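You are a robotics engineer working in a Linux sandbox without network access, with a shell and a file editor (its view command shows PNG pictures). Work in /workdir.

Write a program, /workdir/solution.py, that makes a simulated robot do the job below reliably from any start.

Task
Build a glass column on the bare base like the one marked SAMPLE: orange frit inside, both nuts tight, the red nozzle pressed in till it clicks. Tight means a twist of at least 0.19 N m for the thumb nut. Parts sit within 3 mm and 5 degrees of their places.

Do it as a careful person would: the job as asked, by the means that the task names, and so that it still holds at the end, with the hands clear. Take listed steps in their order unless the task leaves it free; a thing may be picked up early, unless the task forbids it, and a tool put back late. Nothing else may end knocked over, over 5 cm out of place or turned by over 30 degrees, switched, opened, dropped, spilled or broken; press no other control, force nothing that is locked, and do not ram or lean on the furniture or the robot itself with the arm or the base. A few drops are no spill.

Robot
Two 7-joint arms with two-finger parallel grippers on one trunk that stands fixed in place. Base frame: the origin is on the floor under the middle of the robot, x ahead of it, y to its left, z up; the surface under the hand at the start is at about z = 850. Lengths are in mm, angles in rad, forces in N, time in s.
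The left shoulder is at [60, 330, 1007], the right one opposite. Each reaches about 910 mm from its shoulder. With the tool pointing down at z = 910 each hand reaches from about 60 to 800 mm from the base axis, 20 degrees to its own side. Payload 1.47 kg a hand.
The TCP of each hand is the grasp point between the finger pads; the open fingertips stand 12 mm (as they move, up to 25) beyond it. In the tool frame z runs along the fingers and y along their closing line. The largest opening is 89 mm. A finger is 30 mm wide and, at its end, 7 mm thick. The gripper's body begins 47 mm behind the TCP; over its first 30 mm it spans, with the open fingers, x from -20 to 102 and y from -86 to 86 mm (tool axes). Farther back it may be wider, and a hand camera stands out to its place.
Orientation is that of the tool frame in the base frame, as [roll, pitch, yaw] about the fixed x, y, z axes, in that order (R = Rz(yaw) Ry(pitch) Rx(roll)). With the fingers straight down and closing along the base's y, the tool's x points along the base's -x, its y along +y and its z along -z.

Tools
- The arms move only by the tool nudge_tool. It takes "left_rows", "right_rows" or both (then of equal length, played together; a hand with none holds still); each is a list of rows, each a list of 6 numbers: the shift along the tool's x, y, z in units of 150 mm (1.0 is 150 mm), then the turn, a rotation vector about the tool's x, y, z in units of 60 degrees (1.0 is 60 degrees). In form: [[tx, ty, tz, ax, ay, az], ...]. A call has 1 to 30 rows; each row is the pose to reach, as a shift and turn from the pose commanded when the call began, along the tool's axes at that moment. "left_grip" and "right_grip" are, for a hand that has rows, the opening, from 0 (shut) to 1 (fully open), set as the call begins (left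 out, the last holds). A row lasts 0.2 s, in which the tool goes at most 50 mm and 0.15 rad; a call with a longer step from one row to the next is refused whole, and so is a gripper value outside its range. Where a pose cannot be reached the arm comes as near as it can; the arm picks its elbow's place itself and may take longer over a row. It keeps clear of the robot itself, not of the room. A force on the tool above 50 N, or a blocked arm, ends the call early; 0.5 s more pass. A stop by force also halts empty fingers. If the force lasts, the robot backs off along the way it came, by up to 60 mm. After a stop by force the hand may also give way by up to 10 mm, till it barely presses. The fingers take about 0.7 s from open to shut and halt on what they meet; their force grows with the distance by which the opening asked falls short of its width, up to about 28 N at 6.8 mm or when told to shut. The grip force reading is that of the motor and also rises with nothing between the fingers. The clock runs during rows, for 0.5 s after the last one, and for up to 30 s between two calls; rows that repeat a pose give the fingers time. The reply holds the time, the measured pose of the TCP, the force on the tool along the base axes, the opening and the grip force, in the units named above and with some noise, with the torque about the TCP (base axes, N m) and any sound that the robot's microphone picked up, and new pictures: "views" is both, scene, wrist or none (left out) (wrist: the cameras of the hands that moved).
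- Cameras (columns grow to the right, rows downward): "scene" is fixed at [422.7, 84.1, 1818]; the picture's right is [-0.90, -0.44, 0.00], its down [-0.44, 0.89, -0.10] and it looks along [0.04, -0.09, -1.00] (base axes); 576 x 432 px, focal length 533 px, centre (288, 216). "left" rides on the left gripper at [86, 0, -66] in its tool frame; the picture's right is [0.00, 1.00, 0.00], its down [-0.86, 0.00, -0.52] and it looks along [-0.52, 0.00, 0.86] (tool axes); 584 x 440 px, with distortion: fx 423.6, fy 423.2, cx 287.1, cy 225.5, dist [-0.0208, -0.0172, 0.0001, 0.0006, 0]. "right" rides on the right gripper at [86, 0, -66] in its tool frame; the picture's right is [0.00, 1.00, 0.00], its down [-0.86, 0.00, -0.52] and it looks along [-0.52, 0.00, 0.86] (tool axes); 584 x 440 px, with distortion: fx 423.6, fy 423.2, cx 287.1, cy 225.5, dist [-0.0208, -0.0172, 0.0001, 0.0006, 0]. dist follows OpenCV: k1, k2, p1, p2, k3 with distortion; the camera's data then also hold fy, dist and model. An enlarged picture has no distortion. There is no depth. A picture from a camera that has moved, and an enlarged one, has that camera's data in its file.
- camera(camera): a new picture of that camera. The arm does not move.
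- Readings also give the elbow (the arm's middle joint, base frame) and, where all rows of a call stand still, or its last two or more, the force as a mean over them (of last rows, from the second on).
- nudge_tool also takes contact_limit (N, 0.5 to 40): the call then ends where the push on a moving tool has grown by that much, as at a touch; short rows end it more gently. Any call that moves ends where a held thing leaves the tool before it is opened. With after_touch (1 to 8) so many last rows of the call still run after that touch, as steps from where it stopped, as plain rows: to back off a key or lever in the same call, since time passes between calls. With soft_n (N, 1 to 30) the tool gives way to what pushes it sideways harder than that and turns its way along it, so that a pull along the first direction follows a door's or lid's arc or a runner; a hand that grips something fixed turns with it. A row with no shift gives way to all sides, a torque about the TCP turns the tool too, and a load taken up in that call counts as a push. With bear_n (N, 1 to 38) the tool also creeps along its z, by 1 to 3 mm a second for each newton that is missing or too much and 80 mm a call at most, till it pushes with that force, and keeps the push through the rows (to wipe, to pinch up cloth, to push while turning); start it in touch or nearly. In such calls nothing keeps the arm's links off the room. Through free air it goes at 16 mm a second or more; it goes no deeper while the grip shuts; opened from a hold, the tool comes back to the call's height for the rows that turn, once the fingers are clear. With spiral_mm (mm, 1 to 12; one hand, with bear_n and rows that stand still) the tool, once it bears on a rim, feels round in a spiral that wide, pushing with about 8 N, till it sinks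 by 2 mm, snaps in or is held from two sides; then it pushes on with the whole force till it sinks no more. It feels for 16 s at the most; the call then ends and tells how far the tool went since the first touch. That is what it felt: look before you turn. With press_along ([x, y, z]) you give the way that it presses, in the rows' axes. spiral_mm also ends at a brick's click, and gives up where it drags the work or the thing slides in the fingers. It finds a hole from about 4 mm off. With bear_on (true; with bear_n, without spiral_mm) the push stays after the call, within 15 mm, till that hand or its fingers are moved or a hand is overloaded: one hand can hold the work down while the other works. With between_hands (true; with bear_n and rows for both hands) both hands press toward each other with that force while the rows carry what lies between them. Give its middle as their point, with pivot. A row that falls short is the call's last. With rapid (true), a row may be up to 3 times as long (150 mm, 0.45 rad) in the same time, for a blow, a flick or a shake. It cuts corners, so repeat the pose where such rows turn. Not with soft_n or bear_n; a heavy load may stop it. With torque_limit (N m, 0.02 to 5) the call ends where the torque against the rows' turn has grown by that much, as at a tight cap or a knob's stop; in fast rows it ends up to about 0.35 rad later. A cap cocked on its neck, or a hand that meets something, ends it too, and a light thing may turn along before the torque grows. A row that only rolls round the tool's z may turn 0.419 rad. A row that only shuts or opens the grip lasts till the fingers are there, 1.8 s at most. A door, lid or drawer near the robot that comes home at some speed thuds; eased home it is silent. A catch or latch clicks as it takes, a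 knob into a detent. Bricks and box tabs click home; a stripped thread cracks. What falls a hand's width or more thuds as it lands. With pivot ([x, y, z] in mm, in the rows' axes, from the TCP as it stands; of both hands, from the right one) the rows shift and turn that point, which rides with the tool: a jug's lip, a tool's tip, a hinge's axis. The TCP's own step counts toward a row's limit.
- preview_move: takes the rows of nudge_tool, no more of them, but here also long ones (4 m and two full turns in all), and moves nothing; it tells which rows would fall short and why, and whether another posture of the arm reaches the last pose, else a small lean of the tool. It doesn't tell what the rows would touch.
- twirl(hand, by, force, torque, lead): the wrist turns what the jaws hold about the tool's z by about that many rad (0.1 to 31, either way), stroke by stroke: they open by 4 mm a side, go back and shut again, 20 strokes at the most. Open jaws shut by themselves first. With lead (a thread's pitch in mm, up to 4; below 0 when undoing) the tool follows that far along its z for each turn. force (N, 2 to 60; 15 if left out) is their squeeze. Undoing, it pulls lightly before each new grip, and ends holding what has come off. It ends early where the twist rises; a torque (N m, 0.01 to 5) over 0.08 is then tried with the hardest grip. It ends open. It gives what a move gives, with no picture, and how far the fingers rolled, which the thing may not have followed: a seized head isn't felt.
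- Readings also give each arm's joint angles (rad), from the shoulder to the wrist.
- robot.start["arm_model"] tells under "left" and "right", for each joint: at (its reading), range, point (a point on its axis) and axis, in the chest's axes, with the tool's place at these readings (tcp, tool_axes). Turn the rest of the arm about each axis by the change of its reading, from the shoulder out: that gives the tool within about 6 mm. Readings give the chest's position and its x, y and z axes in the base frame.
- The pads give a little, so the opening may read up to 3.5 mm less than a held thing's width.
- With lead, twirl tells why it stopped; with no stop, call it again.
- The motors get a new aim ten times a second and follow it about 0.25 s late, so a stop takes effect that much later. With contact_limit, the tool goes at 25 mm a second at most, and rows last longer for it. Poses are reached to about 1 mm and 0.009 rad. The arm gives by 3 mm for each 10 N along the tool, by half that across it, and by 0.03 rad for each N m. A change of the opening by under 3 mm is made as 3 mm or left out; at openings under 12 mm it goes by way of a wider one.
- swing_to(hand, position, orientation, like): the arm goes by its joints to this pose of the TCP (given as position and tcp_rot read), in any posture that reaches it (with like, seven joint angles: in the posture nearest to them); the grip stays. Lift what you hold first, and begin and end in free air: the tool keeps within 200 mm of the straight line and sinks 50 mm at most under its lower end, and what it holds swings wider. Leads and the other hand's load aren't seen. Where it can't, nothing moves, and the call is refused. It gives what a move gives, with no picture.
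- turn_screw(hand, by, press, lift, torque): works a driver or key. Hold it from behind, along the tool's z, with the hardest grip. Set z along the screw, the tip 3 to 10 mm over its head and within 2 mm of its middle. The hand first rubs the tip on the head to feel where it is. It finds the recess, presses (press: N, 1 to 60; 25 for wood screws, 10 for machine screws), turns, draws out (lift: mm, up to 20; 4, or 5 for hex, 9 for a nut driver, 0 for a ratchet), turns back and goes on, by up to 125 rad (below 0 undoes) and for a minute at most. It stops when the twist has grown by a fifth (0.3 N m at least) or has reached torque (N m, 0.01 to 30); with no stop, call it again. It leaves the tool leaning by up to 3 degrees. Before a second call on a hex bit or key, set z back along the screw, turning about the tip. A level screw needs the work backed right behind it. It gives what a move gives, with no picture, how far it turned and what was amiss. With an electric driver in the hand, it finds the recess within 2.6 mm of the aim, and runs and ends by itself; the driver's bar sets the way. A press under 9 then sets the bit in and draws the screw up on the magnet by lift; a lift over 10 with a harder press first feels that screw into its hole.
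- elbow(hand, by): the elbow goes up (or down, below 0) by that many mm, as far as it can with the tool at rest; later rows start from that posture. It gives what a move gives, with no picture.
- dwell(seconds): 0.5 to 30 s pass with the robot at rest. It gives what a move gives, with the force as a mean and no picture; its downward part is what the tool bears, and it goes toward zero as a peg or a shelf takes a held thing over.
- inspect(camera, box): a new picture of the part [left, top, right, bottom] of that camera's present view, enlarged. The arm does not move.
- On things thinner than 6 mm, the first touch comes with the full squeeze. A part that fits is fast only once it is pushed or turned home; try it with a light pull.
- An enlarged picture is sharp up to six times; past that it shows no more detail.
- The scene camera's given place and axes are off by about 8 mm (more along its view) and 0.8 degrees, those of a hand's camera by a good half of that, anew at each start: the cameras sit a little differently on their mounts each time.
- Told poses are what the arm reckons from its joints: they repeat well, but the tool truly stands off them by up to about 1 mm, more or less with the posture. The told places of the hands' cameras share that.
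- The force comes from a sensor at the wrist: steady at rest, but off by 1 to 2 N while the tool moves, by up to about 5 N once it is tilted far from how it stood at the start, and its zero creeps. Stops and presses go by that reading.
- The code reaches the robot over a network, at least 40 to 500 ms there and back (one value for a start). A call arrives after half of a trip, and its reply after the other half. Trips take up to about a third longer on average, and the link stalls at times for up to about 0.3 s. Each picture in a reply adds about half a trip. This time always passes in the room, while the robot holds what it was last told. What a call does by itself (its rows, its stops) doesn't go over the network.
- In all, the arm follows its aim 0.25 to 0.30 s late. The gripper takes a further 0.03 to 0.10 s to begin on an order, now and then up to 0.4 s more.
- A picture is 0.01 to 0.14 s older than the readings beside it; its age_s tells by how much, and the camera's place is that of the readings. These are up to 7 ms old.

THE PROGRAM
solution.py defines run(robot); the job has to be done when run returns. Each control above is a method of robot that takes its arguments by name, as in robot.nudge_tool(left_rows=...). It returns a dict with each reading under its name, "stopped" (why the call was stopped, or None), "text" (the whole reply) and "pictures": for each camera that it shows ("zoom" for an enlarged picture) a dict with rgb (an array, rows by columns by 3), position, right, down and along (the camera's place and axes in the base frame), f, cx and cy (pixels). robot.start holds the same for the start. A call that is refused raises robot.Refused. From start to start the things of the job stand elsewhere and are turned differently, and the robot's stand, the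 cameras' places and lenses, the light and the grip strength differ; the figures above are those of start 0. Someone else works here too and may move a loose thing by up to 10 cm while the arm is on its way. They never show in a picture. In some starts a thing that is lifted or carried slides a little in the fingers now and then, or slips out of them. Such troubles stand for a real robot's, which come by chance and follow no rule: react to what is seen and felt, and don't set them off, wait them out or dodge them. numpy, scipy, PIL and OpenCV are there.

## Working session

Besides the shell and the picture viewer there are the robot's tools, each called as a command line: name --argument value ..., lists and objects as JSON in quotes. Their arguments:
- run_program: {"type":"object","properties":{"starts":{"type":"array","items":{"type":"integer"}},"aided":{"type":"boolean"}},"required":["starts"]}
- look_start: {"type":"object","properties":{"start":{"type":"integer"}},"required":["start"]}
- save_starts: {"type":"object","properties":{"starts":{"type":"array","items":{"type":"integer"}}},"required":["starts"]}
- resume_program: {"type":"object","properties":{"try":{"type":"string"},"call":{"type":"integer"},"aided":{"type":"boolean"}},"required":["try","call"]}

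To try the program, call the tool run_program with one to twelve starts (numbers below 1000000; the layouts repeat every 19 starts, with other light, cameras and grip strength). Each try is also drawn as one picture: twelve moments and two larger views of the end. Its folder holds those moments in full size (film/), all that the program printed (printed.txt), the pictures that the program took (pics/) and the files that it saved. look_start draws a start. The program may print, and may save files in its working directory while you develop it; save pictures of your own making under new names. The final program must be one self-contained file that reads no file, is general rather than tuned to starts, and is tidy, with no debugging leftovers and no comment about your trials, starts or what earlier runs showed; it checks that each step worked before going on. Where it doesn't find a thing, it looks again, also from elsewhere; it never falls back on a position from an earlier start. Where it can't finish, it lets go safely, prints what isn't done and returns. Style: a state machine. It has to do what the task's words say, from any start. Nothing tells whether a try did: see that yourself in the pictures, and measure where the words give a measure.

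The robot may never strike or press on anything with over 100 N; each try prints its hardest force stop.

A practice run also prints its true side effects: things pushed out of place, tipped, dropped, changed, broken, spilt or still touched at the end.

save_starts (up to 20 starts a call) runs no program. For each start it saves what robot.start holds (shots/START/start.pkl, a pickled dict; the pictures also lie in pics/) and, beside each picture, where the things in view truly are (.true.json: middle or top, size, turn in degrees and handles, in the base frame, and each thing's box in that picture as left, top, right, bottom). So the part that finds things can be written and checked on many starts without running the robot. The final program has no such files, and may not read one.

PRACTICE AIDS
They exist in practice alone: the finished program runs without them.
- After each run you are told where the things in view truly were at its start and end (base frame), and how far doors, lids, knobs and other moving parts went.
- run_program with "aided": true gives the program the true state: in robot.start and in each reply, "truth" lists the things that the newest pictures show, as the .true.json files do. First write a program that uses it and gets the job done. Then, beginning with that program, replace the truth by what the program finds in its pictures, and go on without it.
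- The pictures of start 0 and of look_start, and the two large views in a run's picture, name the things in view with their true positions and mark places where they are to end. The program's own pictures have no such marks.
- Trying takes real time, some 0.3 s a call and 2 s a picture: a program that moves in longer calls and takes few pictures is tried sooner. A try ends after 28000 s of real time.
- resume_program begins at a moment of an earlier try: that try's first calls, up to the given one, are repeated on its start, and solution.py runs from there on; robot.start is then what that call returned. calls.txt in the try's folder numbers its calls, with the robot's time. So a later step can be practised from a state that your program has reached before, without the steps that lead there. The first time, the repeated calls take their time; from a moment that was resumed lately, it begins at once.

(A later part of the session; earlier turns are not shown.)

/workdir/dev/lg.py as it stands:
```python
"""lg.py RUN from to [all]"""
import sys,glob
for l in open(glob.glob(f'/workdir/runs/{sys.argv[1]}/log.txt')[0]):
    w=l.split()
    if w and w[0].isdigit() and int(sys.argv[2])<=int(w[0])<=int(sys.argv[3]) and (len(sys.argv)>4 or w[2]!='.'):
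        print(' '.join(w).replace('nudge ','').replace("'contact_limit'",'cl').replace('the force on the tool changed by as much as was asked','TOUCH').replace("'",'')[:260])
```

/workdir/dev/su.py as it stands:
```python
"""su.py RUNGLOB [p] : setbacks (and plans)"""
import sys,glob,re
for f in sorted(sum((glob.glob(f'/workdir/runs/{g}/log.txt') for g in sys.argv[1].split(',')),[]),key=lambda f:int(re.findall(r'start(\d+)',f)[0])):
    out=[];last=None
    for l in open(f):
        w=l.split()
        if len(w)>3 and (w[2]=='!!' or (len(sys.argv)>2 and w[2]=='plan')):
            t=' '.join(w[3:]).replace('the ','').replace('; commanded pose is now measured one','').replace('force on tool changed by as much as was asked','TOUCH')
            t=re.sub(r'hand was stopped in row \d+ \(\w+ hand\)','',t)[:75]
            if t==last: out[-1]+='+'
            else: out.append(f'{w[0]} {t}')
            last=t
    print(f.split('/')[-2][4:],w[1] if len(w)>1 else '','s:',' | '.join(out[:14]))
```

run_program --starts '[74,76,78,81,84,86,88,89,91,92,94]' --aided true

```text
start 74: the program ran to its end; ended at 1431 s after 606 calls; force stops 0; side effects: none; picture: runs/038_start74/film.png
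truly, at the start (base frame, mm): column base middle [567.0, -111.0, 927.0], turned 109.0 degrees; outlet block middle [552.0, -250.0, 866.0], turned 173.0 degrees; seal ring middle [698.0, -34.0, 854.0], turned 17.0 degrees; column tube middle [532.0, 204.0, 892.0], turned -122.0 degrees; frit middle [466.0, 199.0, 858.0], turned 142.0 degrees; inlet block middle [717.0, 64.0, 865.0], turned 164.0 degrees; thumb nut middle [618.0, 205.0, 874.0], turned -35.0 degrees; thumb nut middle [637.0, 16.0, 858.0], turned -95.0 degrees; inlet nozzle middle [552.0, 35.0, 865.0], turned -138.0 degrees; column parts board middle [658.0, 152.0, 858.0], turned -84.0 degrees
truly, at the end (base frame, mm): column base middle [568.0, -104.0, 927.0], turned 103.0 degrees; outlet block middle [568.0, -104.0, 880.0], turned -77.0 degrees; seal ring middle [568.0, -104.0, 884.0], turned 71.0 degrees; column tube middle [568.0, -104.0, 930.0], turned -79.0 degrees; frit middle [568.0, -104.0, 904.0], turned 110.0 degrees; inlet block middle [568.0, -104.0, 977.0], turned 103.0 degrees; thumb nut middle [560.0, -70.0, 997.0], turned 38.0 degrees; thumb nut middle [576.0, -137.0, 997.0], turned 2.0 degrees; inlet nozzle middle [567.0, -105.0, 997.0], turned -66.0 degrees
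truly, parts that move: dial turns from 0 (shut) to 355 (open) degrees: 0 at the start, 0 to 0 on the way, 0 at the end; balance switch turns from 0 (shut) to 24 (open) degrees: -0 at the start, -0 to -0 on the way, -0 at the end; heater dial turns from 0 (shut) to 140 (open) degrees: 0 at the start, 0 to 0 on the way, 0 at the end; lab cleaner bottle trigger turns from 0 (shut) to 20 (open) degrees: -0 at the start, -0 to -0 on the way, -0 at the end; heater switch turns from 0 (shut) to 24 (open) degrees: -0 at the start, -0 to -0 on the way, -0 at the end; tip drawer slides from 0 (shut) to 380 (open) mm: 0 at the start, 0 to 0 on the way, 0 at the end
[606] The column is built.
real 2092 cpu 84

start 76: the program ran to its end; ended at 1324 s after 577 calls; force stops 0; side effects: none; picture: runs/038_start76/film.png
truly, at the start (base frame, mm): column base middle [553.0, -140.0, 927.0], turned -179.0 degrees; outlet block middle [494.0, -266.0, 866.0], turned 6.0 degrees; seal ring middle [633.0, -16.0, 854.0], turned -37.0 degrees; column tube middle [513.0, 29.0, 892.0], turned -72.0 degrees; frit middle [439.0, 257.0, 858.0], turned -7.0 degrees; inlet block middle [519.0, -42.0, 862.0], turned 13.0 degrees; thumb nut middle [491.0, 287.0, 862.0], turned 25.0 degrees; thumb nut middle [660.0, 175.0, 874.0], turned 158.0 degrees; inlet nozzle middle [658.0, -84.0, 865.0], turned 164.0 degrees; column parts board middle [594.0, 188.0, 858.0], turned -109.0 degrees
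truly, at the end (base frame, mm): column base middle [553.0, -140.0, 927.0], turned 180.0 degrees; outlet block middle [553.0, -140.0, 880.0], turned 179.0 degrees; seal ring middle [553.0, -139.0, 884.0], turned 98.0 degrees; column tube middle [553.0, -139.0, 930.0], turned -72.0 degrees; frit middle [552.0, -140.0, 904.0], turned -51.0 degrees; inlet block middle [553.0, -140.0, 977.0], turned 0.0 degrees; thumb nut middle [519.0, -140.0, 997.0], turned -134.0 degrees; thumb nut middle [587.0, -140.0, 997.0], turned -92.0 degrees; inlet nozzle middle [553.0, -140.0, 996.0], turned 59.0 degrees
truly, parts that move: dial turns from 0 (shut) to 355 (open) degrees: 0 at the start, 0 to 0 on the way, 0 at the end; lab cleaner bottle trigger turns from 0 (shut) to 20 (open) degrees: -0 at the start, -0 to -0 on the way, -0 at the end; heater dial turns from 0 (shut) to 140 (open) degrees: 0 at the start, 0 to 0 on the way, 0 at the end; balance switch turns from 0 (shut) to 24 (open) degrees: -0 at the start, -0 to -0 on the way, -0 at the end
[577] The column is built.
real 2064 cpu 83

start 78: the program ran to its end; ended at 1586 s after 671 calls; force stops 0; side effects: none; picture: runs/038_start78/film.png
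truly, at the start (base frame, mm): column base middle [561.0, -381.0, 927.0], turned 137.0 degrees; outlet block middle [695.0, -286.0, 866.0], turned -151.0 degrees; seal ring middle [594.0, 47.0, 870.0], turned -164.0 degrees; column tube middle [762.0, -169.0, 892.0], turned 120.0 degrees; frit middle [660.0, -184.0, 858.0], turned -39.0 degrees; inlet block middle [585.0, -189.0, 862.0], turned -23.0 degrees; thumb nut middle [804.0, 88.0, 862.0], turned 79.0 degrees; thumb nut middle [559.0, -75.0, 858.0], turned -35.0 degrees; inlet nozzle middle [530.0, 57.0, 865.0], turned 57.0 degrees; column parts board middle [667.0, 73.0, 858.0], turned -107.0 degrees
truly, at the end (base frame, mm): column base middle [561.0, -382.0, 927.0], turned 135.0 degrees; outlet block middle [561.0, -382.0, 880.0], turned -45.0 degrees; seal ring middle [560.0, -382.0, 884.0], turned -114.0 degrees; column tube middle [560.0, -383.0, 930.0], turned 80.0 degrees; inlet block middle [561.0, -382.0, 977.0], turned 136.0 degrees; thumb nut middle [537.0, -358.0, 997.0], turned -146.0 degrees; thumb nut middle [585.0, -406.0, 997.0], turned 60.0 degrees; inlet nozzle middle [561.0, -382.0, 996.0], turned -11.0 degrees
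truly, parts that move: dial turns from 0 (shut) to 355 (open) degrees: 0 at the start, 0 to 0 on the way, 0 at the end; lab cleaner bottle trigger turns from 0 (shut) to 20 (open) degrees: -0 at the start, -0 to -0 on the way, -0 at the end; vortex speed dial turns from 0 (shut) to 120 (open) degrees: 0 at the start, 0 to 0 on the way, 0 at the end; balance switch turns from 0 (shut) to 24 (open) degrees: -0 at the start, -0 to -0 on the way, -0 at the end; tare key slides from 0 (shut) to 3 (open) mm: -0 at the start, -0 to -0 on the way, -0 at the end
[671] The column is built.
real 2407 cpu 93

start 81: the program ran to its end; ended at 1309 s after 634 calls; force stops 0; side effects: none; picture: runs/038_start81/film.png
truly, at the start (base frame, mm): column base middle [588.0, -197.0, 927.0], turned -170.0 degrees; outlet block middle [467.0, -386.0, 866.0], turned 165.0 degrees; seal ring middle [638.0, -43.0, 854.0], turned -95.0 degrees; column tube middle [408.0, 146.0, 892.0], turned -4.0 degrees; frit middle [466.0, -22.0, 858.0], turned -8.0 degrees; inlet block middle [670.0, 64.0, 862.0], turned 57.0 degrees; thumb nut middle [428.0, -259.0, 858.0], turned -168.0 degrees; thumb nut middle [555.0, 113.0, 874.0], turned -172.0 degrees; inlet nozzle middle [415.0, -170.0, 865.0], turned -68.0 degrees; column parts board middle [550.0, 65.0, 858.0], turned -90.0 degrees
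truly, at the end (base frame, mm): column base middle [588.0, -196.0, 927.0], turned -170.0 degrees; outlet block middle [588.0, -196.0, 880.0], turned -170.0 degrees; seal ring middle [588.0, -196.0, 884.0], turned 153.0 degrees; column tube middle [588.0, -196.0, 930.0], turned -39.0 degrees; frit middle [589.0, -196.0, 904.0], turned 8.0 degrees; inlet block middle [588.0, -196.0, 977.0], turned 10.0 degrees; thumb nut middle [555.0, -202.0, 997.0], turned -49.0 degrees; thumb nut middle [622.0, -190.0, 997.0], turned -78.0 degrees; inlet nozzle middle [587.0, -196.0, 997.0], turned -87.0 degrees
truly, parts that move: dial turns from 0 (shut) to 355 (open) degrees: 0 at the start, 0 to 0 on the way, 0 at the end; balance switch turns from 0 (shut) to 24 (open) degrees: -0 at the start, -0 to -0 on the way, -0 at the end; heater dial turns from 0 (shut) to 140 (open) degrees: 0 at the start, 0 to 0 on the way, 0 at the end; lab cleaner bottle trigger turns from 0 (shut) to 20 (open) degrees: -0 at the start, -0 to -0 on the way, -0 at the end; heater switch turns from 0 (shut) to 24 (open) degrees: -0 at the start, -0 to -0 on the way, -0 at the end; base cupboard door turns from 0 (shut) to 105 (open) degrees: 0 at the start, 0 to 0 on the way, 0 at the end
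[634] The column is built.
real 2081 cpu 91

start 84: the program ran to its end; ended at 1466 s after 634 calls; force stops 0; side effects: none; picture: runs/038_start84/film.png
truly, at the start (base frame, mm): column base middle [422.0, -222.0, 927.0], turned 97.0 degrees; outlet block middle [508.0, -265.0, 866.0], turned -88.0 degrees; seal ring middle [395.0, 129.0, 854.0], turned -13.0 degrees; column tube middle [547.0, -92.0, 892.0], turned 145.0 degrees; frit middle [536.0, 106.0, 858.0], turned 38.0 degrees; inlet block middle [503.0, 81.0, 870.0], turned -75.0 degrees; thumb nut middle [558.0, -221.0, 858.0], turned 65.0 degrees; thumb nut middle [314.0, -73.0, 858.0], turned -81.0 degrees; inlet nozzle middle [400.0, -135.0, 865.0], turned -28.0 degrees; column parts board middle [463.0, 38.0, 858.0], turned -75.0 degrees; lab cleaner bottle trigger middle [643.0, -445.0, 1030.0], turned to -0.0 degrees (shut 0.0, open 20.0); tube cap middle [650.0, 200.0, 964.0], turned 175.0 degrees; beaker middle [660.0, -120.0, 898.0], turned -90.0 degrees; dial middle [680.0, -230.0, 898.0], turned to 0.0 degrees (shut 0.0, open 355.0); tube cap middle [650.0, 242.0, 964.0], turned 175.0 degrees
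truly, at the end (base frame, mm): column base middle [414.0, -218.0, 927.0], turned 93.0 degrees; outlet block middle [414.0, -217.0, 880.0], turned -87.0 degrees; seal ring middle [414.0, -217.0, 884.0], turned -49.0 degrees; column tube middle [415.0, -217.0, 930.0], turned 149.0 degrees; frit middle [415.0, -217.0, 904.0], turned -58.0 degrees; inlet block middle [414.0, -218.0, 977.0], turned -87.0 degrees; thumb nut middle [416.0, -252.0, 997.0], turned 81.0 degrees; thumb nut middle [412.0, -184.0, 997.0], turned 7.0 degrees; inlet nozzle middle [414.0, -217.0, 996.0], turned -87.0 degrees
truly, parts that move: lab cleaner bottle trigger turns from 0 (shut) to 20 (open) degrees: -0 at the start, -0 to -0 on the way, -0 at the end; dial turns from 0 (shut) to 355 (open) degrees: 0 at the start, 0 to 0 on the way, 0 at the end; balance switch turns from 0 (shut) to 24 (open) degrees: -0 at the start, -0 to -0 on the way, -0 at the end; heater dial turns from 0 (shut) to 140 (open) degrees: 0 at the start, 0 to 0 on the way, 0 at the end; heater switch turns from 0 (shut) to 24 (open) degrees: -0 at the start, -0 to -0 on the way, -0 at the end; vortex switch turns from 0 (shut) to 24 (open) degrees: -0 at the start, -0 to -0 on the way, -0 at the end; vortex speed dial turns from 0 (shut) to 120 (open) degrees: 0 at the start, 0 to 0 on the way, 0 at the end
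[634] The column is built.
real 2152 cpu 99

start 86: the program ran to its end; ended at 1442 s after 667 calls; force stops 0; side effects: none; picture: runs/038_start86/film.png
truly, at the start (base frame, mm): column base middle [506.0, -75.0, 927.0], turned 42.0 degrees; outlet block middle [448.0, -387.0, 866.0], turned 51.0 degrees; seal ring middle [467.0, 140.0, 870.0], turned 47.0 degrees; column tube middle [393.0, -28.0, 892.0], turned -95.0 degrees; frit middle [405.0, 54.0, 858.0], turned 103.0 degrees; inlet block middle [517.0, 218.0, 863.0], turned -175.0 degrees; thumb nut middle [381.0, -82.0, 858.0], turned 145.0 degrees; thumb nut middle [465.0, -223.0, 858.0], turned 80.0 degrees; inlet nozzle middle [608.0, 86.0, 865.0], turned 60.0 degrees; column parts board middle [500.0, 115.0, 858.0], turned -90.0 degrees; tube cap middle [700.0, 300.0, 964.0], turned 175.0 degrees; tube cap middle [700.0, 342.0, 964.0], turned 175.0 degrees; sample tube middle [700.0, 300.0, 910.0], turned 175.0 degrees; sample tube middle [700.0, 342.0, 910.0], turned 175.0 degrees; tube rack middle [700.0, 300.0, 877.0], turned -90.0 degrees; sample tube middle [700.0, 384.0, 910.0], turned 175.0 degrees
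truly, at the end (base frame, mm): column base middle [507.0, -74.0, 927.0], turned 42.0 degrees; outlet block middle [507.0, -73.0, 880.0], turned 42.0 degrees; seal ring middle [507.0, -73.0, 884.0], turned -40.0 degrees; column tube middle [507.0, -73.0, 930.0], turned -111.0 degrees; frit middle [508.0, -73.0, 904.0], turned 59.0 degrees; inlet block middle [507.0, -73.0, 977.0], turned -138.0 degrees; thumb nut middle [481.0, -96.0, 997.0], turned -95.0 degrees; thumb nut middle [532.0, -51.0, 997.0], turned -164.0 degrees; inlet nozzle middle [507.0, -73.0, 996.0], turned -171.0 degrees
truly, parts that move: dial turns from 0 (shut) to 355 (open) degrees: 0 at the start, 0 to 0 on the way, 0 at the end; lab cleaner bottle trigger turns from 0 (shut) to 20 (open) degrees: -0 at the start, -0 to -0 on the way, -0 at the end; heater switch turns from 0 (shut) to 24 (open) degrees: -0 at the start, -0 to -0 on the way, -0 at the end; vortex speed dial turns from 0 (shut) to 120 (open) degrees: 0 at the start, 0 to 0 on the way, 0 at the end; heater dial turns from 0 (shut) to 140 (open) degrees: 0 at the start, 0 to 0 on the way, 0 at the end
[667] The column is built.
real 2145 cpu 99

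start 88: the program ran to its end; ended at 2081 s after 887 calls; force stops 0; side effects: none; picture: runs/038_start88/film.png
truly, at the start (base frame, mm): column base middle [437.0, -176.0, 927.0], turned -72.0 degrees; outlet block middle [432.0, -310.0, 866.0], turned 21.0 degrees; seal ring middle [495.0, -30.0, 854.0], turned 93.0 degrees; column tube middle [351.0, -205.0, 892.0], turned -85.0 degrees; frit middle [594.0, -19.0, 858.0], turned 29.0 degrees; inlet block middle [379.0, 146.0, 862.0], turned -127.0 degrees; thumb nut middle [349.0, -18.0, 858.0], turned -179.0 degrees; thumb nut middle [385.0, 63.0, 858.0], turned -19.0 degrees; inlet nozzle middle [641.0, 79.0, 857.0], turned -103.0 degrees; column parts board middle [532.0, 120.0, 858.0], turned -103.0 degrees; lab cleaner bottle trigger middle [693.0, -345.0, 1030.0], turned to -0.0 degrees (shut 0.0, open 20.0); tube cap middle [700.0, 300.0, 964.0], turned 175.0 degrees
truly, at the end (base frame, mm): column base middle [441.0, -182.0, 927.0], turned -74.0 degrees; outlet block middle [441.0, -182.0, 880.0], turned 106.0 degrees; seal ring middle [441.0, -183.0, 884.0], turned -179.0 degrees; column tube middle [441.0, -182.0, 930.0], turned -79.0 degrees; frit middle [440.0, -182.0, 904.0], turned -122.0 degrees; inlet block middle [441.0, -182.0, 977.0], turned -74.0 degrees; thumb nut middle [432.0, -150.0, 997.0], turned -81.0 degrees; thumb nut middle [450.0, -215.0, 997.0], turned 93.0 degrees; inlet nozzle middle [440.0, -182.0, 997.0], turned 113.0 degrees
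truly, parts that move: lab cleaner bottle trigger turns from 0 (shut) to 20 (open) degrees: -0 at the start, -0 to -0 on the way, -0 at the end; dial turns from 0 (shut) to 355 (open) degrees: 0 at the start, 0 to 0 on the way, 0 at the end; tare key slides from 0 (shut) to 3 (open) mm: -0 at the start, -0 to -0 on the way, -0 at the end; vortex speed dial turns from 0 (shut) to 120 (open) degrees: 0 at the start, 0 to 0 on the way, 0 at the end
[887] The column is built.
real 3014 cpu 120

start 89: the program ran to its end; ended at 2272 s after 963 calls; force stops 0; side effects: none; picture: runs/038_start89/film.png
truly, at the start (base frame, mm): column base middle [604.0, -224.0, 927.0], turned -60.0 degrees; outlet block middle [499.0, -72.0, 866.0], turned -53.0 degrees; seal ring middle [475.0, 79.0, 854.0], turned 35.0 degrees; column tube middle [586.0, -8.0, 892.0], turned -30.0 degrees; frit middle [620.0, 211.0, 857.0], turned -16.0 degrees; inlet block middle [645.0, -79.0, 862.0], turned 86.0 degrees; thumb nut middle [502.0, 132.0, 858.0], turned -5.0 degrees; thumb nut middle [438.0, -181.0, 858.0], turned 136.0 degrees; inlet nozzle middle [712.0, -51.0, 865.0], turned 87.0 degrees; column parts board middle [600.0, 115.0, 858.0], turned -90.0 degrees
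truly, at the end (base frame, mm): column base middle [603.0, -225.0, 927.0], turned -62.0 degrees; outlet block middle [603.0, -225.0, 880.0], turned 118.0 degrees; seal ring middle [603.0, -224.0, 884.0], turned 171.0 degrees; column tube middle [603.0, -224.0, 930.0], turned 58.0 degrees; inlet block middle [603.0, -225.0, 977.0], turned -62.0 degrees; thumb nut middle [587.0, -195.0, 997.0], turned 175.0 degrees; thumb nut middle [619.0, -255.0, 997.0], turned 121.0 degrees; inlet nozzle middle [603.0, -225.0, 996.0], turned 35.0 degrees
truly, parts that move: base cupboard door turns from 0 (shut) to 105 (open) degrees: 0 at the start, 0 to 0 on the way, 0 at the end; tare key slides from 0 (shut) to 3 (open) mm: -0 at the start, -0 to -0 on the way, -0 at the end; dial turns from 0 (shut) to 355 (open) degrees: 0 at the start, 0 to 0 on the way, 0 at the end; balance switch turns from 0 (shut) to 24 (open) degrees: -0 at the start, -0 to -0 on the way, -0 at the end; lab cleaner bottle trigger turns from 0 (shut) to 20 (open) degrees: -0 at the start, -0 to -0 on the way, -0 at the end; tip drawer slides from 0 (shut) to 380 (open) mm: 0 at the start, 0 to 0 on the way, 0 at the end; heater dial turns from 0 (shut) to 140 (open) degrees: 0 at the start, 0 to 0 on the way, 0 at the end
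[963] The column is built.
real 2938 cpu 132

start 91: the program ran to its end; ended at 1288 s after 592 calls; force stops 0; side effects: none; picture: runs/038_start91/film.png
truly, at the start (base frame, mm): column base middle [610.0, -126.0, 927.0], turned -92.0 degrees; outlet block middle [468.0, -289.0, 866.0], turned 113.0 degrees; seal ring middle [607.0, 198.0, 870.0], turned -21.0 degrees; column tube middle [529.0, -2.0, 892.0], turned 139.0 degrees; frit middle [588.0, 46.0, 858.0], turned 87.0 degrees; inlet block middle [494.0, 320.0, 862.0], turned -100.0 degrees; thumb nut middle [712.0, -45.0, 858.0], turned -69.0 degrees; thumb nut middle [527.0, -67.0, 858.0], turned -105.0 degrees; inlet nozzle middle [502.0, -143.0, 865.0], turned 74.0 degrees; column parts board middle [544.0, 172.0, 858.0], turned -91.0 degrees
truly, at the end (base frame, mm): column base middle [610.0, -126.0, 927.0], turned -93.0 degrees; outlet block middle [610.0, -126.0, 880.0], turned -93.0 degrees; seal ring middle [611.0, -126.0, 884.0], turned 95.0 degrees; inlet block middle [610.0, -125.0, 977.0], turned -92.0 degrees; thumb nut middle [609.0, -160.0, 997.0], turned 90.0 degrees; thumb nut middle [612.0, -92.0, 997.0], turned 4.0 degrees; inlet nozzle middle [610.0, -125.0, 996.0], turned 95.0 degrees
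truly, parts that move: lab cleaner bottle trigger turns from 0 (shut) to 20 (open) degrees: -0 at the start, -0 to -0 on the way, -0 at the end; dial turns from 0 (shut) to 355 (open) degrees: 0 at the start, 0 to 0 on the way, 0 at the end; balance switch turns from 0 (shut) to 24 (open) degrees: -0 at the start, -0 to -0 on the way, -0 at the end
[592] The column is built.
real 1816 cpu 80

start 92: the program ran to its end; ended at 2254 s after 1307 calls; force stops 0; side effects: none; picture: runs/038_start92/film.png
truly, at the start (base frame, mm): column base middle [440.0, -151.0, 927.0], turned -89.0 degrees; outlet block middle [520.0, -287.0, 866.0], turned 53.0 degrees; seal ring middle [497.0, 186.0, 863.0], turned -105.0 degrees; column tube middle [432.0, 146.0, 892.0], turned -112.0 degrees; frit middle [509.0, 119.0, 874.0], turned 60.0 degrees; inlet block middle [599.0, -169.0, 862.0], turned 32.0 degrees; thumb nut middle [442.0, 52.0, 858.0], turned -112.0 degrees; thumb nut middle [598.0, -78.0, 858.0], turned 127.0 degrees; inlet nozzle middle [489.0, -33.0, 865.0], turned 8.0 degrees; column parts board middle [578.0, 126.0, 858.0], turned -95.0 degrees; lab cleaner bottle trigger middle [743.0, -345.0, 1030.0], turned to -0.0 degrees (shut 0.0, open 20.0)
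truly, at the end (base frame, mm): column base middle [433.0, -158.0, 927.0], turned -81.0 degrees; outlet block middle [433.0, -158.0, 880.0], turned 100.0 degrees; seal ring middle [433.0, -157.0, 884.0], turned 92.0 degrees; column tube middle [433.0, -158.0, 930.0], turned -102.0 degrees; frit middle [433.0, -157.0, 904.0], turned 62.0 degrees; inlet block middle [433.0, -158.0, 977.0], turned 99.0 degrees; thumb nut middle [428.0, -124.0, 997.0], turned 145.0 degrees; thumb nut middle [439.0, -191.0, 997.0], turned 151.0 degrees; inlet nozzle middle [438.0, -164.0, 996.0], turned 9.0 degrees
truly, parts that move: lab cleaner bottle trigger turns from 0 (shut) to 20 (open) degrees: -0 at the start, -0 to -0 on the way, -0 at the end; dial turns from 0 (shut) to 355 (open) degrees: 0 at the start, 0 to 0 on the way, 0 at the end; balance switch turns from 0 (shut) to 24 (open) degrees: -0 at the start, -0 to -0 on the way, -0 at the end; tare key slides from 0 (shut) to 3 (open) mm: -0 at the start, -0 to -0 on the way, -0 at the end; heater dial turns from 0 (shut) to 140 (open) degrees: 0 at the start, 0 to 0 on the way, 0 at the end; heater switch turns from 0 (shut) to 24 (open) degrees: -0 at the start, -0 to -0 on the way, -0 at the end
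[1307] Not done: nozzle not fitted.
real 3487 cpu 147

start 94: the program ran to its end; ended at 2143 s after 1056 calls; force stops 0; side effects: none; picture: runs/038_start94/film.png
truly, at the start (base frame, mm): column base middle [393.0, -440.0, 927.0], turned 169.0 degrees; outlet block middle [496.0, -285.0, 866.0], turned 162.0 degrees; seal ring middle [452.0, -212.0, 854.0], turned -93.0 degrees; column tube middle [348.0, -177.0, 892.0], turned 5.0 degrees; frit middle [600.0, -77.0, 858.0], turned 177.0 degrees; inlet block middle [595.0, -167.0, 862.0], turned 110.0 degrees; thumb nut middle [383.0, 31.0, 861.0], turned 52.0 degrees; thumb nut middle [336.0, -225.0, 858.0], turned -93.0 degrees; inlet nozzle middle [524.0, -185.0, 865.0], turned -82.0 degrees; column parts board middle [474.0, 24.0, 858.0], turned -95.0 degrees; lab cleaner bottle trigger middle [693.0, -445.0, 1030.0], turned to -0.0 degrees (shut 0.0, open 20.0)
truly, at the end (base frame, mm): column base middle [390.0, -437.0, 927.0], turned 165.0 degrees; outlet block middle [390.0, -437.0, 880.0], turned 165.0 degrees; seal ring middle [389.0, -437.0, 884.0], turned 158.0 degrees; column tube middle [390.0, -437.0, 930.0], turned -55.0 degrees; frit middle [389.0, -437.0, 904.0], turned 18.0 degrees; inlet block middle [390.0, -437.0, 977.0], turned 165.0 degrees; thumb nut middle [423.0, -446.0, 997.0], turned -24.0 degrees; thumb nut middle [357.0, -428.0, 997.0], turned 12.0 degrees; inlet nozzle middle [381.0, -432.0, 1001.0], turned -114.0 degrees
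truly, parts that move: lab cleaner bottle trigger turns from 0 (shut) to 20 (open) degrees: -0 at the start, -0 to -0 on the way, -0 at the end; dial turns from 0 (shut) to 355 (open) degrees: 0 at the start, 0 to 0 on the way, 0 at the end; balance switch turns from 0 (shut) to 24 (open) degrees: -0 at the start, -0 to -0 on the way, -0 at the end; heater switch turns from 0 (shut) to 24 (open) degrees: -0 at the start, -0 to -0 on the way, -0 at the end; heater dial turns from 0 (shut) to 140 (open) degrees: 0 at the start, 0 to 0 on the way, 0 at the end; tare key slides from 0 (shut) to 3 (open) mm: -0 at the start, -0 to -0 on the way, -0 at the end; pipette plunger slides from 0 (shut) to 14 (open) mm: -0 at the start, -0 to -0 on the way, -0 at the end
[1056] Not done: nozzle not fitted.
real 2843 cpu 130
```

```bash
cd /workdir && python3 dev/su.py '038*' | cut -c1-170
```

```text
start74 1431 s: 606 The column is built.
start76 1324 s: 577 The column is built.
start78 1586 s: 225 PICK: right : held thing left tool | 227 RECOVER: inlet block is not in fingers | 671 The column is built.
start81 1308 s: 225 PICK: right : held thing left tool | 227 RECOVER: inlet block is not in fingers | 634 The column is built.
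start84 1466 s: 55 PICK: seal ring is not where it was | 634 The column is built.
start86 1442 s: 65 PICK: seal ring is not in fingers | 667 The column is built.
start88 2080 s: 317 INSERT: right : held thing left tool | 318 RECOVER: thumb nut is not in fingers | 592 INSERT: robot refused a call: it found no way there; nothing mov
start89 2271 s: 487 SEARCH: nozzle is nowhere to be seen+ | 575 SEARCH: base is nowhere to be seen+++ | 963 The column is built.
start91 1288 s: 592 The column is built.
start92 2254 s: 275 CHECK: inlet block does not sit in its place | 788 CHECK: nozzle does not sit in its place | 836 SEARCH: nozzle is nowhere to be seen++++++++++ | 1307
start94 2143 s: 580 CHECK: nozzle does not sit in its place | 624 SEARCH: nozzle is nowhere to be seen++++++++++ | 1056 Not done: nozzle not fitted.
```

```bash
cd /workdir && python3 dev/lg.py 038_start94 520 582 a | grep -v swing | cut -c1-230; echo; python3 dev/lg.py 038_start92 730 790 a | grep -v swing | cut -c1-230
```

```text
521 1205 . r 1 {views: wrist} p [395.0, -420.1, 1091.6] F [-0.3, -0.8, -0.2] Mz -0.01 w 89.0 0.1
521 1205 base 2 base [ 389.6 -435.6 856.3] tilt 0.0 s 0.47 yaw 164.9 err [-0.4 1.4 -0.7] ttilt 0
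521 1205 PLAN 7
521 1205 plan right nozzle direct pitch 0 [-0. 0. 22.]
521 1205 PICK 7
523 1210 . r 4 {right_grip: 0.31} p [523.9, -183.4, 1038.2] F [-0.3, -0.9, -0.4] Mz -0.01 w 28.5 0.0
524 1211 . r 1 {views: wrist} p [524.0, -183.4, 1038.2] F [-0.3, -0.8, -0.4] Mz -0.01 w 28.5 0.0
524 1211 part nozzle [ 524.2 -184.1 865.3] tilt 0.0 s 0.77 raw 0.77 err [0.2 0.9 0.3] ttilt 0
525 1212 . r 1 p [523.7, -183.4, 1048.9] F [-0.4, -0.8, -0.2] Mz -0.01 w 28.5 0.0
527 1219 . r 13 {cl: 5} p [523.8, -185.3, 921.9] F [-0.3, -1.5, -0.2] Mz 0.0 w 28.5 0.0
528 1220 . r 1 {views: wrist} p [524.0, -185.3, 922.3] F [-0.2, -1.4, -0.1] Mz -0.01 w 28.5 0.0
528 1220 part nozzle [ 524.2 -184.2 865.3] tilt 0.0 s 0.76 raw 0.76 err [0.2 0.8 0.3] ttilt 0
529 1222 . r 2 {cl: 5} p [524.3, -185.2, 909.7] F [-0.6, -1.1, 0.1] Mz 0.0 w 28.5 0.1
530 1225 . r 15 {cl: 3.0} p [523.8, -185.5, 887.4] F [-0.2, -0.7, -0.1] Mz -0.01 w 28.5 0.1
531 1227 . r 4 {right_grip: 0.08} p [523.8, -185.6, 887.1] F [-0.5, -1.0, -0.3] Mz -0.01 w 14.1 14.9
532 1229 . r 4 {cl: 5} p [523.9, -185.8, 922.5] F [0.0, -0.7, -0.6] Mz -0.02 w 14.1 14.8
533 1230 . r 1 {views: wrist} p [523.7, -185.8, 922.1] F [-0.1, -0.8, -0.4] Mz -0.01 w 14.1 15.1
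533 1230 hand nozzle [ 0.4 0.1 21.8] moved [-0. 0.1 0. ] pitch -0.3 s 0.54 err [-0.1 0.7 -0.6] ttilt 0
533 1230 PLAN 7
533 1230 plan right nozzle direct pitch 0 [ 0.4 0.1 21.8]
533 1230 INSERT 7
534 1232 . r 4 p [523.1, -185.6, 963.5] F [-0.3, -0.9, -0.6] Mz -0.01 w 14.1 14.5
535 1236 . r 17 p [401.1, -392.9, 1060.9] F [0.3, -0.9, -0.1] Mz -0.01 w 14.1 14.8
537 1239 . r 1 {views: wrist} p [401.0, -392.5, 1061.7] F [0.0, -1.0, -0.1] Mz -0.01 w 14.1 14.8
538 1242 . r 9 p [377.3, -479.9, 1061.2] F [-0.3, -0.8, -0.1] Mz -0.01 w 14.1 14.9
540 1244 . r 1 {views: wrist} p [378.0, -478.9, 1061.0] F [0.1, -1.0, -0.3] Mz -0.01 w 14.1 14.5
540 1244 hand nozzle [ 0.4 0.1 21.8] moved [ 0. -0. 0.] pitch 0.3 s 0.52 err [ 0.3 0.9 -0.7] ttilt 0
540 1244 base 2 base [ 389.7 -435.7 856.6] tilt 0.0 s 0.44 yaw 165.4 err [-0.3 1.3 -0.4] ttilt 0
541 1247 . r 9 p [389.2, -436.3, 1061.7] F [-0.2, -1.1, -0.2] Mz -0.01 w 14.1 15.3
543 1250 . r 3 {cl: 5} p [389.6, -436.0, 1036.0] F [0.0, -1.1, -0.1] Mz -0.01 w 14.1 15.6
544 1250 . r 1 {views: wrist} p [389.6, -435.9, 1036.3] F [-0.1, -1.2, 0.0] Mz -0.01 w 14.1 15.3
544 1250 hand nozzle [ 0.4 0.1 21.7] moved [-0. 0. -0.1] pitch -0.3 s 0.57 err [-0.1 1.1 -0.4] ttilt 0
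544 1250 base 3 base [ 389.6 -435.6 856.5] tilt 0.0 s 0.45 yaw 165.3 err [-0.4 1.4 -0.5] ttilt 0
545 1252 . r 1 {cl: 5} p [388.4, -437.0, 1029.6] F [-0.2, -0.8, -0.2] Mz -0.01 w 14.1 15.1
546 1253 . r 1 {cl: 5} p [389.6, -436.3, 1029.7] F [-0.4, -1.0, 0.0] Mz -0.01 w 14.1 14.9
547 1254 . r 1 {cl: 5} p [388.5, -436.5, 1029.5] F [-0.1, -0.4, 0.2] Mz -0.01 w 14.1 15.9
548 1255 . r 1 {cl: 5} p [389.6, -436.9, 1029.6] F [-0.3, -1.0, -0.2] Mz -0.01 w 14.1 15.6
549 1257 . r 6 {cl: 3.0} p [388.8, -436.6, 1024.6] F [0.1, -0.6, 0.0] Mz 0.0 w 14.1 14.8 row 6 (right hand): TOUCH
550 1269 . r 4 {bear_n: 6, spiral_mm: 3} p [384.4, -435.6, 1022.2] F [-0.2, -0.5, 1.2] Mz -0.01 w 13.4 14.9 row 4 (right hand): it sank and bears again, or is held from two sides { since the first touch: [-4.5, 1.0, -1.5]}
551 1270 . r 5 {cl: 4} p [384.3, -435.5, 1022.4] F [-0.2, -1.0, 1.7] Mz -0.01 w 13.4 15.2 row 4 (right hand): TOUCH
552 1272 . r 5 {cl: 6} p [384.3, -435.5, 1022.3] F [0.2, -1.1, 2.1] Mz -0.01 w 13.4 15.2 row 4 (right hand): TOUCH
553 1273 . r 2 p [384.3, -435.5, 1022.3] F [-0.3, -0.9, 3.1] Mz -0.01 w 13.4 14.9
554 1274 . r 2 p [384.3, -435.5, 1022.0] F [-0.9, -0.8, 4.3] Mz -0.01 w 13.4 14.9
555 1275 . r 2 p [384.3, -435.5, 1021.9] F [-1.9, -0.5, 6.3] Mz -0.02 w 13.4 14.7
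556 1276 . r 2 p [384.4, -435.5, 1021.8] F [-2.2, -0.3, 7.7] Mz -0.01 w 13.4 15.3
557 1278 . r 2 p [384.3, -435.5, 1021.8] F [-0.3, -1.0, 7.2] Mz -0.01 w 13.4 14.9
558 1279 . r 2 p [384.3, -435.5, 1021.7] F [-0.6, -0.8, 8.7] Mz -0.01 w 13.4 15.1
559 1280 . r 2 p [384.6, -435.6, 1021.5] F [-1.1, -0.6, 10.2] Mz -0.01 w 13.4 15.4
560 1281 . r 2 p [384.8, -435.7, 1021.4] F [-1.7, -0.4, 11.4] Mz -0.01 w 13.4 15.2
561 1282 . r 2 p [384.5, -435.6, 1021.2] F [-1.2, -0.7, 13.2] Mz -0.01 w 13.4 14.5
562 1284 . r 2 p [384.4, -435.6, 1021.2] F [-1.3, -0.8, 13.3] Mz -0.01 w 13.4 15.1
563 1285 . r 2 p [384.5, -435.7, 1021.1] F [-1.4, -0.6, 14.7] Mz -0.01 w 13.4 15.2
564 1286 . r 2 p [384.4, -435.5, 1020.8] F [-1.4, -0.5, 15.5] Mz -0.01 w 13.4 15.1
565 1287 . r 2 p [384.3, -435.6, 1020.4] F [-1.5, -0.4, 15.8] Mz -0.01 w 13.4 15.8
566 1288 . r 2 p [384.2, -435.4, 1016.7] F [0.2, -0.9, 11.8] Mz -0.01 w 13.4 15.4
567 1290 . r 2 p [384.3, -435.4, 1016.7] F [-0.2, -0.8, 12.8] Mz -0.01 w 13.4 15.2
568 1291 . r 2 p [384.3, -435.4, 1016.6] F [-0.8, -0.7, 14.4] Mz -0.01 w 13.4 15.3
569 1292 . r 2 p [384.4, -435.5, 1016.2] F [-1.4, -0.4, 15.5] Mz -0.01 w 13.4 15.1
570 1293 . r 2 p [384.4, -435.7, 1015.5] F [-1.8, -0.4, 15.4] Mz -0.01 w 13.4 15.0
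571 1294 . r 2 p [384.1, -435.5, 1015.0] F [0.4, -0.8, 15.0] Mz 0.0 w 13.4 14.8
572 1296 . r 2 p [384.0, -435.4, 1015.1] F [1.5, -1.3, 9.5] Mz -0.01 w 13.4 14.7
573 1298 . r 1 {right_grip: 0.31} p [384.2, -435.3, 1016.1] F [0.3, -0.7, -0.3] Mz 0.0 w 28.2 0.1
574 1300 . r 4 {cl: 5} p [381.9, -435.1, 1044.7] F [-0.4, -0.8, -0.4] Mz -0.02 w 28.2 0.0
575 1301 . r 1 p [382.2, -435.1, 1049.4] F [-0.2, -1.2, -0.2] Mz -0.01 w 28.2 0.0
575 1301 CHECK 7
577 1304 . r 1 {right_grip: 1.0} p [403.6, -427.2, 1092.0] F [-0.1, -1.3, -0.1] Mz -0.03 w 89.0 0.0
578 1305 . r 1 {views: wrist} p [403.6, -427.1, 1092.0] F [-0.2, -1.3, -0.1] Mz -0.02 w 89.0 0.0
580 1308 . r 1 {views: wrist} p [394.9, -420.1, 1091.8] F [0.1, -0.7, -0.3] Mz -0.01 w 89.0 0.0
580 1308 base 2 base [ 389.7 -435.7 856.3] tilt 0.0 s 0.41 yaw 164.9 err [-0.3 1.3 -0.7] ttilt 0
580 1308 check nozzle [ 389.5 -435.6 1002.5] tilt 0.0 s 0.14 off [0.2 0.1 6.8] err [ 8.5 -3.6 1.5] ttilt 42
580 1308 !! CHECK: the nozzle does not sit in its place
580 1308 RECOVER 7
580 1308 PLAN 7
580 1308 SEARCH 7

730 1374 . r 16 {cl: 3.0} p [487.8, -32.1, 888.4] F [-0.2, -0.8, 0.3] Mz 0.0 w 28.1 0.1
731 1375 . r 4 {right_grip: 0.08} p [487.9, -31.9, 888.7] F [-0.2, -0.7, 0.5] Mz 0.0 w 14.1 22.3
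732 1377 . r 4 {cl: 5} p [487.8, -32.0, 924.1] F [-0.3, -0.7, 0.1] Mz -0.01 w 14.1 21.8
733 1378 . r 1 {views: wrist} p [487.9, -32.0, 924.0] F [-0.2, -0.7, 0.4] Mz -0.01 w 14.1 22.0
733 1378 hand nozzle [-0.1 -0.2 22.7] moved [-0.1 -0.2 1.3] pitch -0.4 s 0.49 err [-0.2 -0.4 -3. ] ttilt 1
733 1378 PLAN 7
733 1378 plan right nozzle direct pitch 0 [-0.1 -0.2 22.7]
733 1378 INSERT 7
734 1380 . r 4 p [487.7, -32.2, 959.9] F [-0.1, -0.8, 0.4] Mz -0.01 w 14.1 22.0
735 1383 . r 12 p [389.2, -166.1, 1064.1] F [-0.2, -0.9, 0.7] Mz -0.01 w 14.1 22.0
737 1384 . r 1 {views: wrist} p [388.7, -166.4, 1061.0] F [-0.1, -1.0, 0.7] Mz 0.0 w 14.1 22.0
738 1385 . r 1 p [388.3, -166.9, 1064.6] F [-0.2, -0.7, 0.6] Mz -0.01 w 14.1 22.2
739 1388 . r 9 p [477.1, -151.2, 1064.5] F [-0.7, -0.8, 0.8] Mz -0.01 w 14.1 21.6
741 1389 . r 1 {views: wrist} p [477.3, -152.2, 1061.3] F [0.0, -0.8, 0.5] Mz -0.01 w 14.1 21.7
741 1389 hand nozzle [-0.1 -0.3 22.6] moved [-0. -0. -0.1] pitch -0.3 s 0.51 err [-0.3 -0.6 -2.5] ttilt 1
741 1389 base 2 base [ 433.1 -159.2 855.2] tilt 0.0 s 0.29 yaw -80.7 err [ 0.1 -1.2 -1.8] ttilt 0
742 1390 . r 1 p [477.2, -152.3, 1064.7] F [-0.2, -0.7, 0.5] Mz -0.01 w 14.1 21.5
743 1393 . r 9 p [433.1, -158.2, 1063.6] F [-0.2, -0.6, 0.5] Mz -0.01 w 14.1 21.4
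745 1396 . r 3 {cl: 5} p [433.2, -158.8, 1038.6] F [-0.3, -0.7, 0.4] Mz -0.01 w 14.1 22.0
746 1396 . r 1 {views: wrist} p [433.2, -158.9, 1038.7] F [-0.2, -0.6, 0.3] Mz 0.0 w 14.1 21.3
746 1396 hand nozzle [-0.1 -0.3 22.2] moved [-0. -0. -0.4] pitch -0.0 s 0.48 err [-1.1 0. -2.5] ttilt 1
746 1396 base 3 base [ 433.3 -159.2 854.4] tilt 0.0 s 0.28 yaw -80.7 err [ 0.3 -1.2 -2.6] ttilt 0
747 1398 . r 1 {cl: 5} p [433.3, -157.8, 1031.6] F [0.1, -0.8, 0.7] Mz 0.0 w 14.1 21.5
748 1398 . r 1 {cl: 5} p [433.2, -158.1, 1031.3] F [0.1, -0.7, 0.6] Mz 0.0 w 14.1 21.8
749 1400 . r 7 {cl: 3.0} p [433.4, -158.7, 1027.5] F [-0.6, -0.6, 0.8] Mz 0.0 w 14.1 21.9 row 5 (right hand): TOUCH
750 1409 . r 4 {bear_n: 6, spiral_mm: 3} p [435.2, -161.1, 1024.1] F [-4.3, -3.8, 2.6] Mz 0.01 w 14.1 21.2 row 4 (right hand): it sank and bears again, or is held from two sides { since the first touch: [2.0, -2.4, -1.0]}
751 1410 . r 5 {cl: 4} p [434.9, -161.2, 1024.3] F [-3.9, -2.6, 2.3] Mz 0.01 w 14.1 22.2 row 3 (right hand): TOUCH
752 1412 . r 6 {cl: 6} p [435.0, -161.1, 1024.2] F [-3.7, -2.6, 2.7] Mz 0.01 w 14.1 21.4 row 4 (right hand): TOUCH
753 1413 . r 2 p [435.0, -161.0, 1024.1] F [-3.2, -3.0, 3.3] Mz 0.0 w 14.1 21.4
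754 1414 . r 2 p [434.9, -161.1, 1023.8] F [-3.7, -3.1, 4.4] Mz 0.01 w 14.1 21.7
755 1415 . r 2 p [434.7, -161.3, 1023.8] F [-1.8, -2.7, 4.3] Mz 0.01 w 14.1 21.8
756 1416 . r 2 p [434.7, -161.3, 1023.7] F [-2.3, -1.3, 4.0] Mz 0.01 w 14.1 21.9
757 1417 . r 2 p [434.7, -161.2, 1023.5] F [-2.8, -3.1, 7.5] Mz 0.01 w 14.1 21.7
758 1418 . r 2 p [434.4, -161.4, 1023.4] F [-1.2, -1.0, 8.4] Mz -0.01 w 14.1 22.0
759 1419 . r 2 p [434.4, -161.4, 1023.4] F [-1.3, -1.0, 8.6] Mz -0.02 w 14.1 22.0
760 1420 . r 2 p [434.4, -161.4, 1023.3] F [-1.6, -1.1, 10.2] Mz 0.0 w 14.1 21.5
761 1421 . r 2 p [434.5, -161.1, 1023.1] F [-2.1, -1.3, 11.8] Mz 0.0 w 14.1 21.1
762 1422 . r 2 p [434.5, -160.9, 1023.0] F [-2.8, -1.6, 13.4] Mz 0.0 w 14.1 21.8
763 1423 . r 2 p [434.3, -160.9, 1022.9] F [-1.2, -1.1, 14.4] Mz 0.0 w 14.1 22.0
764 1424 . r 2 p [434.3, -160.9, 1022.9] F [-1.2, -1.3, 14.0] Mz -0.01 w 14.1 21.8
765 1425 . r 2 p [434.2, -160.9, 1022.8] F [-1.7, -1.4, 15.8] Mz -0.01 w 14.1 21.4
766 1426 . r 2 p [434.2, -160.8, 1022.8] F [-2.3, -1.9, 17.4] Mz 0.0 w 14.1 21.6
767 1427 . r 2 p [434.0, -160.9, 1022.7] F [-1.3, -1.8, 18.4] Mz 0.0 w 14.1 21.3
768 1428 . r 2 p [434.0, -160.9, 1022.6] F [-1.8, -1.9, 20.0] Mz 0.0 w 14.1 21.4
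769 1429 . r 2 p [434.0, -160.9, 1022.4] F [-1.7, -1.7, 19.7] Mz -0.01 w 13.7 22.0
770 1430 . r 2 p [433.8, -161.0, 1022.2] F [-0.5, -1.6, 20.8] Mz -0.01 w 13.7 21.5
771 1431 . r 2 p [433.8, -161.2, 1021.9] F [-1.3, -0.4, 22.1] Mz -0.01 w 13.7 21.9
772 1432 . r 2 p [433.5, -161.0, 1021.9] F [-1.0, -1.6, 22.6] Mz -0.01 w 13.7 21.4
773 1432 . r 2 p [433.5, -161.0, 1021.4] F [-1.6, -2.0, 23.9] Mz -0.01 w 13.7 21.7
774 1434 . r 2 p [433.9, -161.0, 1020.7] F [-1.7, -2.3, 25.1] Mz 0.0 w 13.7 21.7
775 1434 . r 2 p [433.6, -161.3, 1020.5] F [-0.5, -0.2, 25.2] Mz -0.01 w 13.7 21.4
776 1436 . r 2 p [433.6, -161.4, 1019.7] F [-1.8, -1.9, 26.3] Mz 0.0 w 13.7 21.8
777 1436 . r 2 p [433.4, -161.3, 1019.1] F [-0.3, -1.6, 26.4] Mz 0.0 w 13.7 22.2
778 1443 . r 30 {bear_n: 18} p [433.3, -161.5, 1019.1] F [1.0, -0.7, 18.1] Mz -0.02 w 13.7 21.8
779 1450 . r 30 {bear_n: 18} p [433.2, -161.4, 1018.8] F [1.1, -0.8, 17.8] Mz -0.02 w 13.7 22.3
780 1451 . r 2 p [432.5, -162.0, 1019.2] F [2.8, 0.2, 10.0] Mz -0.03 w 13.7 21.7
781 1452 . r 1 {right_grip: 0.31} p [432.8, -162.2, 1019.0] F [-0.1, -0.8, 0.6] Mz -0.01 w 27.8 0.0
782 1454 . r 4 {cl: 5} p [429.7, -162.9, 1047.6] F [-0.4, -1.3, 0.8] Mz 0.0 w 27.8 0.1
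783 1455 . r 1 p [429.0, -163.1, 1051.6] F [-0.6, -0.5, 0.4] Mz -0.01 w 27.8 0.0
783 1455 CHECK 7
785 1459 . r 1 {right_grip: 1.0} p [449.6, -154.6, 1089.2] F [-0.2, -1.0, 0.1] Mz -0.01 w 88.8 0.0
786 1459 . r 1 {views: wrist} p [449.6, -154.7, 1089.2] F [-0.3, -1.0, 0.3] Mz -0.02 w 88.8 0.1
788 1462 . r 1 {views: wrist} p [442.5, -145.8, 1089.9] F [-0.2, -1.1, 0.6] Mz -0.01 w 88.8 0.0
788 1462 base 2 base [ 432.8 -159.8 855.6] tilt 0.0 s 0.34 yaw -80.7 err [-0.2 -1.8 -1.4] ttilt 0
788 1462 check nozzle [ 432.7 -161.2 1003.6] tilt 0.0 s 0.08 off [ 1.4 -0.3 8.5] err [-5.3 2.8 7.6] ttilt 90
788 1462 !! CHECK: the nozzle does not sit in its place
788 1462 RECOVER 7
788 1462 PLAN 7
788 1462 SEARCH 7
```

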